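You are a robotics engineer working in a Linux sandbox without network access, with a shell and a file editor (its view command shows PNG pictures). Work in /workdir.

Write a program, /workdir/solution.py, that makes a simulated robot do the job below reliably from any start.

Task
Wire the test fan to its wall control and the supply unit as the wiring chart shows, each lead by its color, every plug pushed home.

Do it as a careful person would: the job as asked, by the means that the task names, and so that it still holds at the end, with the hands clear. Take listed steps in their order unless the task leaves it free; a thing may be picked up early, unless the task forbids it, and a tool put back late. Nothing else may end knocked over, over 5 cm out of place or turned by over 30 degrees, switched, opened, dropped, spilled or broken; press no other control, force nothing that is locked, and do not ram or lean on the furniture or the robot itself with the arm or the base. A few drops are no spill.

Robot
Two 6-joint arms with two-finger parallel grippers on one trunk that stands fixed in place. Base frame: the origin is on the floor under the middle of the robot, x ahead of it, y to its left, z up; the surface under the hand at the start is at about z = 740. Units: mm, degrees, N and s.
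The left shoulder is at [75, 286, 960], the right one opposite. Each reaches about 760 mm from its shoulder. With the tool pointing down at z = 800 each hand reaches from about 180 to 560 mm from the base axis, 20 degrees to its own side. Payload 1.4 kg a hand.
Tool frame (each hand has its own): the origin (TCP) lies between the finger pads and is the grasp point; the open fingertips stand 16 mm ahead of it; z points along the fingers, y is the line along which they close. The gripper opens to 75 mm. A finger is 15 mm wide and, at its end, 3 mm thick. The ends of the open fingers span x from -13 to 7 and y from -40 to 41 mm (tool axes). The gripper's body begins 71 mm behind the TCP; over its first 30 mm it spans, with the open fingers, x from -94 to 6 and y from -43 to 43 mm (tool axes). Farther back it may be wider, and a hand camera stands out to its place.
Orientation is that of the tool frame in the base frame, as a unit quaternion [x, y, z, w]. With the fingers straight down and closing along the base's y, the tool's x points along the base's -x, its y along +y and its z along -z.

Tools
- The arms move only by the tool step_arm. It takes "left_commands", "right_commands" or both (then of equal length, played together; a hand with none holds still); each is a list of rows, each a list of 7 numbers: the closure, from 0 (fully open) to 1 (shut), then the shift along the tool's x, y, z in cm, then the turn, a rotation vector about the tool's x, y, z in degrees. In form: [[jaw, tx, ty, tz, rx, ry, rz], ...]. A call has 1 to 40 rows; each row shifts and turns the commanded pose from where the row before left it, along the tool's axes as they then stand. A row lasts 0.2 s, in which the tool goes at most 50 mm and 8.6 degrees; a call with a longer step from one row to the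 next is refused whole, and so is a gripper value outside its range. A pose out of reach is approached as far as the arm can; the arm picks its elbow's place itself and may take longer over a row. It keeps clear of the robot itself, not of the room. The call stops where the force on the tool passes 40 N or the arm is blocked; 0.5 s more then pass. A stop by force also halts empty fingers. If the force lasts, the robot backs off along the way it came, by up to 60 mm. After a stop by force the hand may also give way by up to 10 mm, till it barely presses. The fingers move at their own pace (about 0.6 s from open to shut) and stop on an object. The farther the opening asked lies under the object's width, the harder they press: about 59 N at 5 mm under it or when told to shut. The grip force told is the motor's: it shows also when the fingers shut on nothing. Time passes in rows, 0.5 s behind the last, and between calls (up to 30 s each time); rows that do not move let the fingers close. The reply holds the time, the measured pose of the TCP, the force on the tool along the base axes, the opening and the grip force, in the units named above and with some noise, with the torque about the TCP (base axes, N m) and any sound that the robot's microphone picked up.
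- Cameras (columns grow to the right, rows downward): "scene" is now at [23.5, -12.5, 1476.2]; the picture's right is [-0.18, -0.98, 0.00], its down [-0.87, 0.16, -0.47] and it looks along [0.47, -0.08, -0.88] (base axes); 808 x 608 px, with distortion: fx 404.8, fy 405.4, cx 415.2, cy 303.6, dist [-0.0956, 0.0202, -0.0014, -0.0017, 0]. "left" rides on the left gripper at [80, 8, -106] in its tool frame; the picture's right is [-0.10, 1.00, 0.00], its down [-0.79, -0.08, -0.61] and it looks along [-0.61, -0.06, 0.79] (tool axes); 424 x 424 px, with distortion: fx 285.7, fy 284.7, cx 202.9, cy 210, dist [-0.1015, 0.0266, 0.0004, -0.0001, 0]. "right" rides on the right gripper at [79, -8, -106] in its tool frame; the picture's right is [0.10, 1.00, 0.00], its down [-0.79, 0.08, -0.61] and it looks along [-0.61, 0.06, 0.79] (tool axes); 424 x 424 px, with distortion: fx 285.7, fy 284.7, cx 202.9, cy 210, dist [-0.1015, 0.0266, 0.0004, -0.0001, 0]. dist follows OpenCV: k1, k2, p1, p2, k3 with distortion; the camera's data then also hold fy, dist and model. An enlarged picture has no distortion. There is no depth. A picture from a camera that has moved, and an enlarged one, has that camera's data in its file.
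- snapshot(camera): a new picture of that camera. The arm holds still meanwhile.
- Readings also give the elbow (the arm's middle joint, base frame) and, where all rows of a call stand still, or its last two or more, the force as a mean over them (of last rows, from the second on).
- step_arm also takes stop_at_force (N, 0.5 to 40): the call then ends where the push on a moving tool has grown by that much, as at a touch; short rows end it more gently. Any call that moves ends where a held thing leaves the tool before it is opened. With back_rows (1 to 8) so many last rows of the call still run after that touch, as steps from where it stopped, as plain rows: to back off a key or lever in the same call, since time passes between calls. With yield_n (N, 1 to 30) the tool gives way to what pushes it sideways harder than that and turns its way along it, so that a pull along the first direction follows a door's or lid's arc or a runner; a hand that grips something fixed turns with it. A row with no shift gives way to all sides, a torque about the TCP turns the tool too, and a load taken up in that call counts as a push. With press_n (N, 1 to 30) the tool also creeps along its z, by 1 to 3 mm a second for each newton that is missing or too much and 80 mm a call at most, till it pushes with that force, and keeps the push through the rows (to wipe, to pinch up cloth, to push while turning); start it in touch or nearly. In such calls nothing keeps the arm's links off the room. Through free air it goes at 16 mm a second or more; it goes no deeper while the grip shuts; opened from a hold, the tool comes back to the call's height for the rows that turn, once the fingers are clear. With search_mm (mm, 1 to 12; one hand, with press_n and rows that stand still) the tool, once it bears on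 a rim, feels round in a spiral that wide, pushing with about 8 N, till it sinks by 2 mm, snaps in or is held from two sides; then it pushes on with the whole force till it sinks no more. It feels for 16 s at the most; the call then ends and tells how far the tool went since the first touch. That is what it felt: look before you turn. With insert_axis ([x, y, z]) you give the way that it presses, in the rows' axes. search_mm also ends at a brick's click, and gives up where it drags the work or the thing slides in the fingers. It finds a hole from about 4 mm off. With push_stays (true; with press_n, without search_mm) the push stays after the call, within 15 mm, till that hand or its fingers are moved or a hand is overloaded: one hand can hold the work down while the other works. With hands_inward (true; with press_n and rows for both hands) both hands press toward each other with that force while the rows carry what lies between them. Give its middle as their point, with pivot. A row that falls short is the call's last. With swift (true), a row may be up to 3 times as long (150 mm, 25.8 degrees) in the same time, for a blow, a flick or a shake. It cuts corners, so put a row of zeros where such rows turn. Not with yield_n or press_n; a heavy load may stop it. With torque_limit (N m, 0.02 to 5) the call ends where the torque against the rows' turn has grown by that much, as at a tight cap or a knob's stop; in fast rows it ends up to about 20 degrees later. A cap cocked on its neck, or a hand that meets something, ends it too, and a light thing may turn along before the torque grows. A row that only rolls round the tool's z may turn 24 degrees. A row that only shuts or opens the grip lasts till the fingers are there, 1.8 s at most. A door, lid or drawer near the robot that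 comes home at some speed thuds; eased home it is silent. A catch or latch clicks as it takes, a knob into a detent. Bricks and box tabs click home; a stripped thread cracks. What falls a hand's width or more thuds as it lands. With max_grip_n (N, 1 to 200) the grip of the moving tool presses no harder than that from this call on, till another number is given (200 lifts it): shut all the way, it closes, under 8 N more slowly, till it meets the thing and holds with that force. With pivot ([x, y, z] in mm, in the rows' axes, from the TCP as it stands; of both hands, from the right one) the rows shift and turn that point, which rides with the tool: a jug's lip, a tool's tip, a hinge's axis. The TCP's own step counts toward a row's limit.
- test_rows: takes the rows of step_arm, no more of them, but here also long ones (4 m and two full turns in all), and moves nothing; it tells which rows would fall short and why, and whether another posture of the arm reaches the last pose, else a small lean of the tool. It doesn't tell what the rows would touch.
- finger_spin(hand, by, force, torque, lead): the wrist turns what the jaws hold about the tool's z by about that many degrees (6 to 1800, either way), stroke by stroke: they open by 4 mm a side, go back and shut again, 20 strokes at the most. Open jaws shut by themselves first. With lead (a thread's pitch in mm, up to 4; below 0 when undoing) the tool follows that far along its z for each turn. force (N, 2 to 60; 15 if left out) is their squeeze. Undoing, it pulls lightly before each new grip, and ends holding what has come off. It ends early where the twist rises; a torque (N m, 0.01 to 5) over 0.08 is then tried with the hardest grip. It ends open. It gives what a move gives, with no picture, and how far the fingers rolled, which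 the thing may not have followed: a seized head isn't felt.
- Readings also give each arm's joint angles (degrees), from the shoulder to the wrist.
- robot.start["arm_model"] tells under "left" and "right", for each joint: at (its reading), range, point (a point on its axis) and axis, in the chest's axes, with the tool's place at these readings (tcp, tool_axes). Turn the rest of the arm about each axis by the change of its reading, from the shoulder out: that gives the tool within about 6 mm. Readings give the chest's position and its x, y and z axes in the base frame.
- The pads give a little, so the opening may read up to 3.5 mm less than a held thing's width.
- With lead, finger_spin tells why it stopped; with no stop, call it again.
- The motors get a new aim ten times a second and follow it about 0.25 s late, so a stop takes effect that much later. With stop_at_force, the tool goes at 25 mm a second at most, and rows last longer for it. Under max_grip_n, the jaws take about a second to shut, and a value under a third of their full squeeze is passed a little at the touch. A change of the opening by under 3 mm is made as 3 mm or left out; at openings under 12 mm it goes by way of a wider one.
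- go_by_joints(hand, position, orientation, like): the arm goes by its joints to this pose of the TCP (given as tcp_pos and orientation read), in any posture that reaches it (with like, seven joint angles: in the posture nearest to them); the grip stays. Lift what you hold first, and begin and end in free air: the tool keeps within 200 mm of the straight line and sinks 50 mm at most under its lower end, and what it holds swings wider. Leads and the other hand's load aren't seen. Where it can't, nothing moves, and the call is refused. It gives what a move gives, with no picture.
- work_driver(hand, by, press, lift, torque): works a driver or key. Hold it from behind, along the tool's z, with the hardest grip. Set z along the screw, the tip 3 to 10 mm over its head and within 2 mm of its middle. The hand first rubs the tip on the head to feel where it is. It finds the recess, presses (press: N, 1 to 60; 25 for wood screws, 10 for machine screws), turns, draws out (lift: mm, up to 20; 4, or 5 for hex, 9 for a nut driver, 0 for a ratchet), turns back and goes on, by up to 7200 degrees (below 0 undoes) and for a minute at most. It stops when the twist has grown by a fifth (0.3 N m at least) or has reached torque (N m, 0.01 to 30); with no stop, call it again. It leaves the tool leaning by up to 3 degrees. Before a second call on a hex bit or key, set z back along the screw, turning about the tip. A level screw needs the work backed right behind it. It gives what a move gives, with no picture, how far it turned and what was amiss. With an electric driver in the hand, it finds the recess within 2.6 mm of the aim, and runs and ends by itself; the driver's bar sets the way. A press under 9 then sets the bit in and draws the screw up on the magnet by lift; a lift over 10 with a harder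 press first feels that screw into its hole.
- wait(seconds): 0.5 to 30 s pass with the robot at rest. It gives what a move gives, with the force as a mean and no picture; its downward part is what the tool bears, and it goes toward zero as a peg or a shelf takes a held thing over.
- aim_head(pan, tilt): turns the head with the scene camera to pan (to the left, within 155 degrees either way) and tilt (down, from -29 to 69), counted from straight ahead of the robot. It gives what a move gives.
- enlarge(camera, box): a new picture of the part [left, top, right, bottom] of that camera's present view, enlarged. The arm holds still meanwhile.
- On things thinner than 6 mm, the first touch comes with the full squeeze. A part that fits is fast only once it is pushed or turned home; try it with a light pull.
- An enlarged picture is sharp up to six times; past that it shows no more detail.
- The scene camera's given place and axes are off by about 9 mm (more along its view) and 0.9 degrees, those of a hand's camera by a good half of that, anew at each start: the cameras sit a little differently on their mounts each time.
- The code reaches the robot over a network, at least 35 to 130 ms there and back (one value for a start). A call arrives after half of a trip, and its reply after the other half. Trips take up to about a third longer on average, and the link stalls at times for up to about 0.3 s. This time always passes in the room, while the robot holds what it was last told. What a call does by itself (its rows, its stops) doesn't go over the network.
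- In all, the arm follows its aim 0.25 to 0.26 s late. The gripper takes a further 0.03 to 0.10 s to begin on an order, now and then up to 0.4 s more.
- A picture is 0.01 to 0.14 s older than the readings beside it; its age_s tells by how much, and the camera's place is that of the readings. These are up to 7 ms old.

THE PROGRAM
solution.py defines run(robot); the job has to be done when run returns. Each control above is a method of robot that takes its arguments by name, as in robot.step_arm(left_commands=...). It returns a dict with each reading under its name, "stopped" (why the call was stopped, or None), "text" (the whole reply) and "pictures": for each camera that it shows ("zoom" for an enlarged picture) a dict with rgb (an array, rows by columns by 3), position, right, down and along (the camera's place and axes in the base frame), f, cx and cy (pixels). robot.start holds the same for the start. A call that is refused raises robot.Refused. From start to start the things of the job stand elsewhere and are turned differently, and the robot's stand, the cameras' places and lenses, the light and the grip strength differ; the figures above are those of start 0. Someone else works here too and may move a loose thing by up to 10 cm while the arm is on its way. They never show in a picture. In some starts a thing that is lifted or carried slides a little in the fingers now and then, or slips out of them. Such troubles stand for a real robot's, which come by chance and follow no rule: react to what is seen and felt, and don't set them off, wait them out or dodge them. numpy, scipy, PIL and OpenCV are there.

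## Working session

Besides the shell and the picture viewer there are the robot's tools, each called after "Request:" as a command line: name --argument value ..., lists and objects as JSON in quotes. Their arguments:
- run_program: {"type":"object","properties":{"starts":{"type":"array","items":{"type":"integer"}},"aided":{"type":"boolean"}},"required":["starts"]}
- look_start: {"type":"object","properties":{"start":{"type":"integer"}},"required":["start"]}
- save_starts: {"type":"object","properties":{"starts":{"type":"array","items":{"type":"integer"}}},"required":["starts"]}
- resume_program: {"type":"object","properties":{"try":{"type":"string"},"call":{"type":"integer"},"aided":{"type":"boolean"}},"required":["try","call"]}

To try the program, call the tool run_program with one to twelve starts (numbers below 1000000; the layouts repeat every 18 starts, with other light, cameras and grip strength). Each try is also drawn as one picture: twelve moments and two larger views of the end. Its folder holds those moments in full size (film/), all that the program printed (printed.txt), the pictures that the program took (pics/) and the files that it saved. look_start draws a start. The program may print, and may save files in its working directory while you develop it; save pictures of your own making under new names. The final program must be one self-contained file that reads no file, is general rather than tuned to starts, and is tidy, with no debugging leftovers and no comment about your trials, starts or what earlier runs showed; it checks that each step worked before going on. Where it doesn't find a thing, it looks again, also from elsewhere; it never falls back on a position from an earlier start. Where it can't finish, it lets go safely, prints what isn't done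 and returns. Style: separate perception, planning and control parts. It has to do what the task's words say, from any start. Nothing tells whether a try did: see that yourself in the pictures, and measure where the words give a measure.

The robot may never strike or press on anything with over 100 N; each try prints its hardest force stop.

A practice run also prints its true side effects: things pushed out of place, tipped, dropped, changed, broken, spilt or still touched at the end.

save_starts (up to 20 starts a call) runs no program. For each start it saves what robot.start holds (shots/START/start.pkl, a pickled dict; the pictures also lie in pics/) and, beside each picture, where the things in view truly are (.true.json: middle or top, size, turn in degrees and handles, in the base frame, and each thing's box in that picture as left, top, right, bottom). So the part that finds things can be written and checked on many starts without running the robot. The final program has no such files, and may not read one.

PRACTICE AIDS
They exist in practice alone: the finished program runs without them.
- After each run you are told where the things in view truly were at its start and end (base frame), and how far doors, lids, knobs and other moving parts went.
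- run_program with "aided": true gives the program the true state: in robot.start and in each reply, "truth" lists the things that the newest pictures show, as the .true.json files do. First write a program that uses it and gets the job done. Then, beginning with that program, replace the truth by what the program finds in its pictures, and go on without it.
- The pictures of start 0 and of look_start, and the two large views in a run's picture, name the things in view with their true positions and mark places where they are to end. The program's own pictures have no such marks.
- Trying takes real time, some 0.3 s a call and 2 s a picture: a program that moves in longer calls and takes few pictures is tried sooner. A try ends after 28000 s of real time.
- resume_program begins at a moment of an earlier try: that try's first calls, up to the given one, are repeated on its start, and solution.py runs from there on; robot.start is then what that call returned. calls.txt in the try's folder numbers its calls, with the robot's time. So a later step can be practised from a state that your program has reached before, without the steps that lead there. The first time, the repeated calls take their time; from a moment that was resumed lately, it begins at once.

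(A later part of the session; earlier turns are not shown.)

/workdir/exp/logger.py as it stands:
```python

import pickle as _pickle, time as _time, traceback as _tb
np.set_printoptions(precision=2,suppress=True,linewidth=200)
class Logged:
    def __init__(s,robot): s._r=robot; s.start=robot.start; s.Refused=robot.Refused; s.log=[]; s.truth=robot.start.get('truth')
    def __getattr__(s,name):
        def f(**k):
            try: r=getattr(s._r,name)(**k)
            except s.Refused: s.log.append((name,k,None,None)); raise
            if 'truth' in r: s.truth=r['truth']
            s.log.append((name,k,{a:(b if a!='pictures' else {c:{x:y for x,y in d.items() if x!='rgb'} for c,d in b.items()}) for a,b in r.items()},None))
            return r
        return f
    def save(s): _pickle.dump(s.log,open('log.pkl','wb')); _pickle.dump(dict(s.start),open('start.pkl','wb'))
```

View /workdir/pics/m.png

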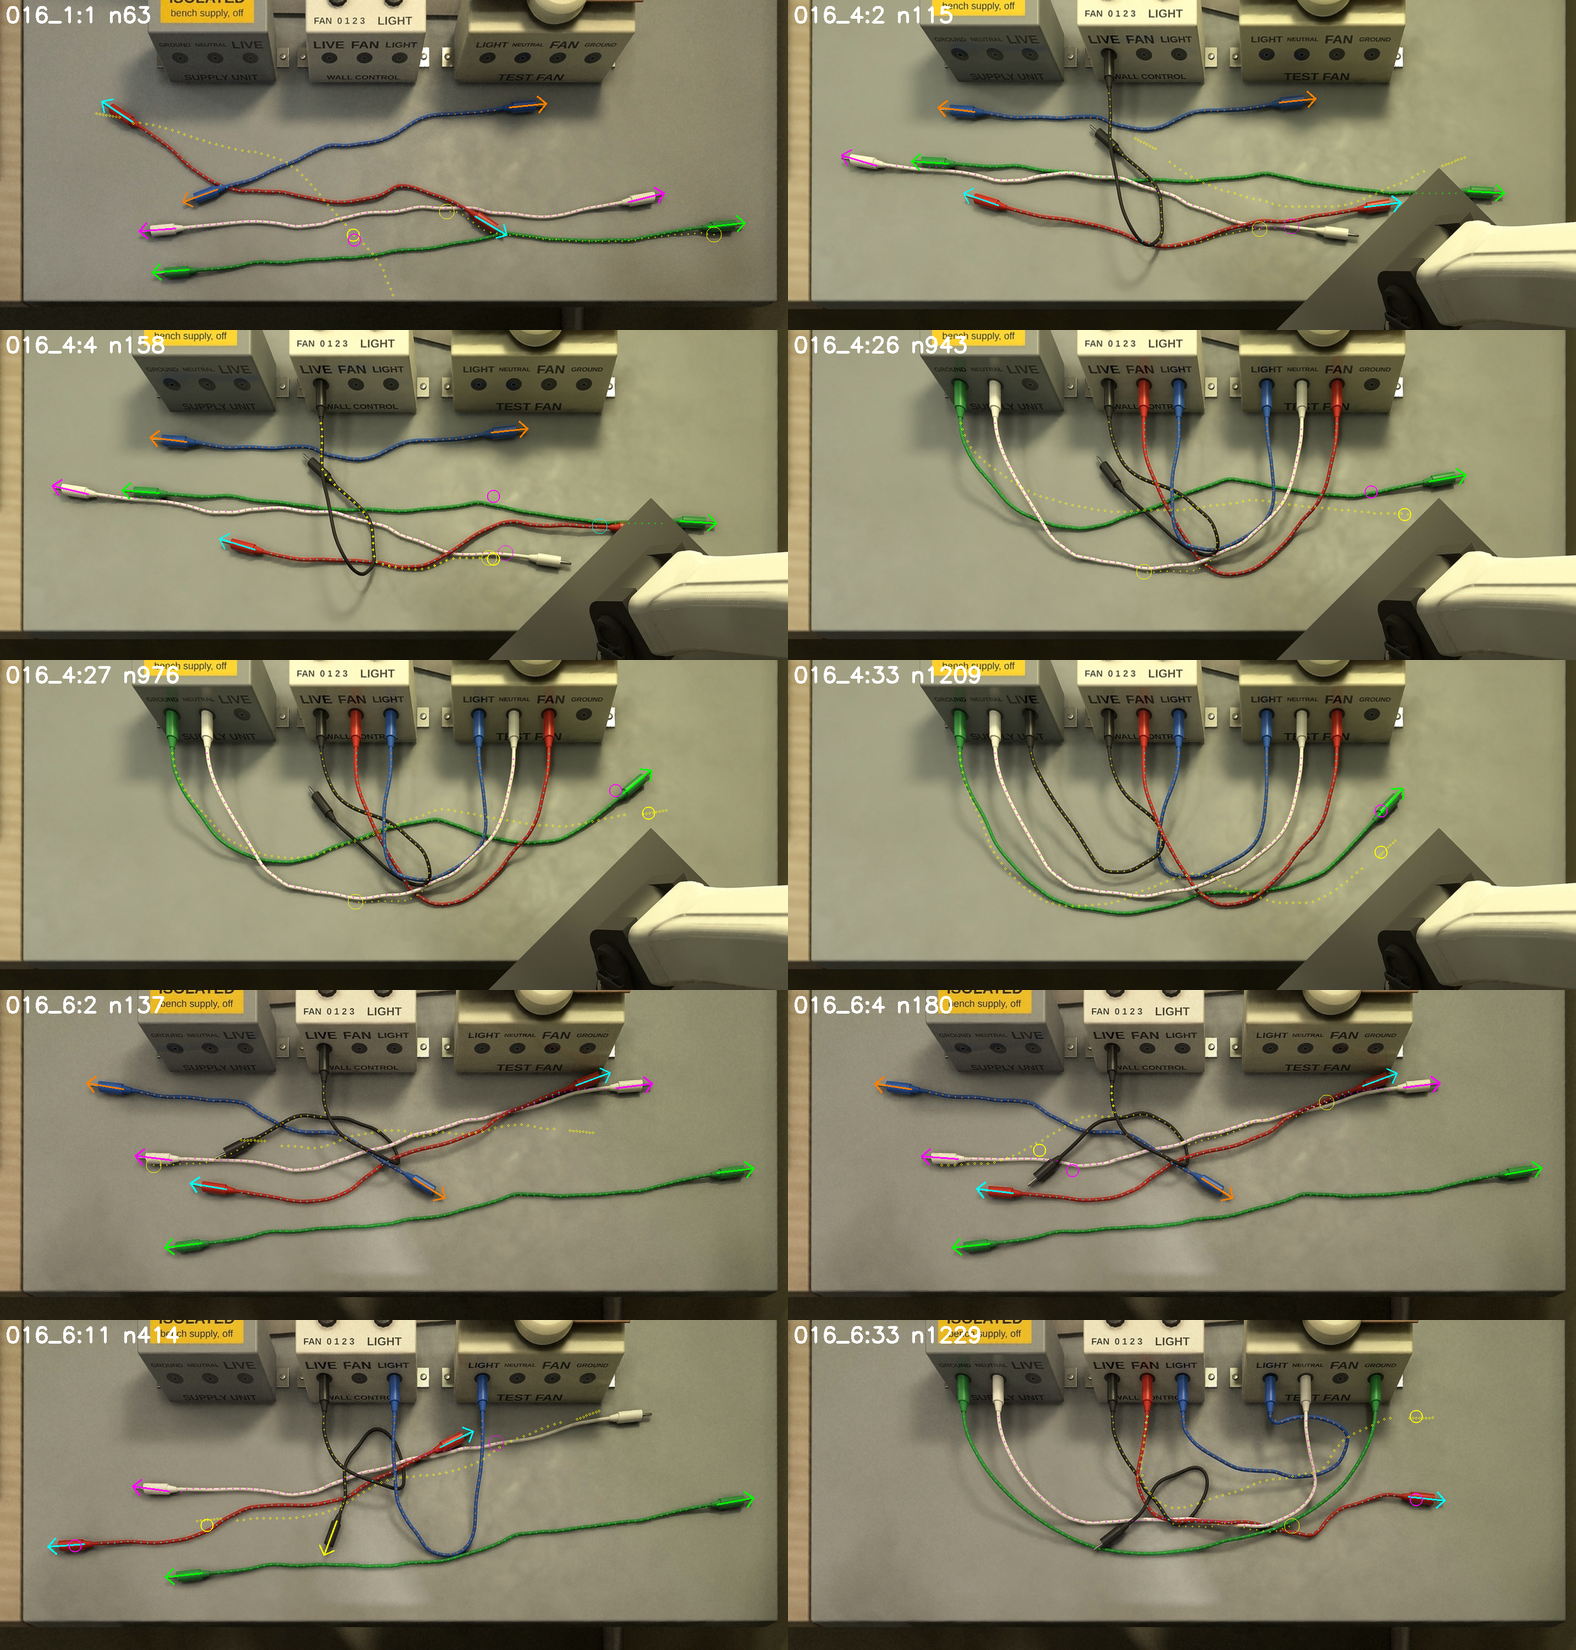

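```bash
cd /workdir && ls && wc -l src/* && cat mk.sh
```

```text
__pycache__
dev.py
dev2.py
ed.py
exp
mk.sh
pics
pv.py
rp.py
runs
shots
sm.py
solution.py
src
start0
sv.py
tools.py
    89 src/base.py
    29 src/exp_common.py
   129 src/p1_geometry.py
   198 src/p2_views.py
   317 src/p3_things.py
   164 src/p4_leads.py
   146 src/p5_kinematics.py
   340 src/p6_planner.py
   167 src/p7_control.py
   243 src/p8_skills.py
   198 src/p9_job.py
  2020 total
#!/bin/sh
# mk.sh [final]: build solution.py
cd /workdir; if [ "$1" = final ]; then cat src/p*.py > solution.py; else cat src/p*.py exp/logger.py exp/hooks.py $1 > solution.py; fi; python3 -m py_compile solution.py; python3 -m pyflakes solution.py 2>/dev/null
```

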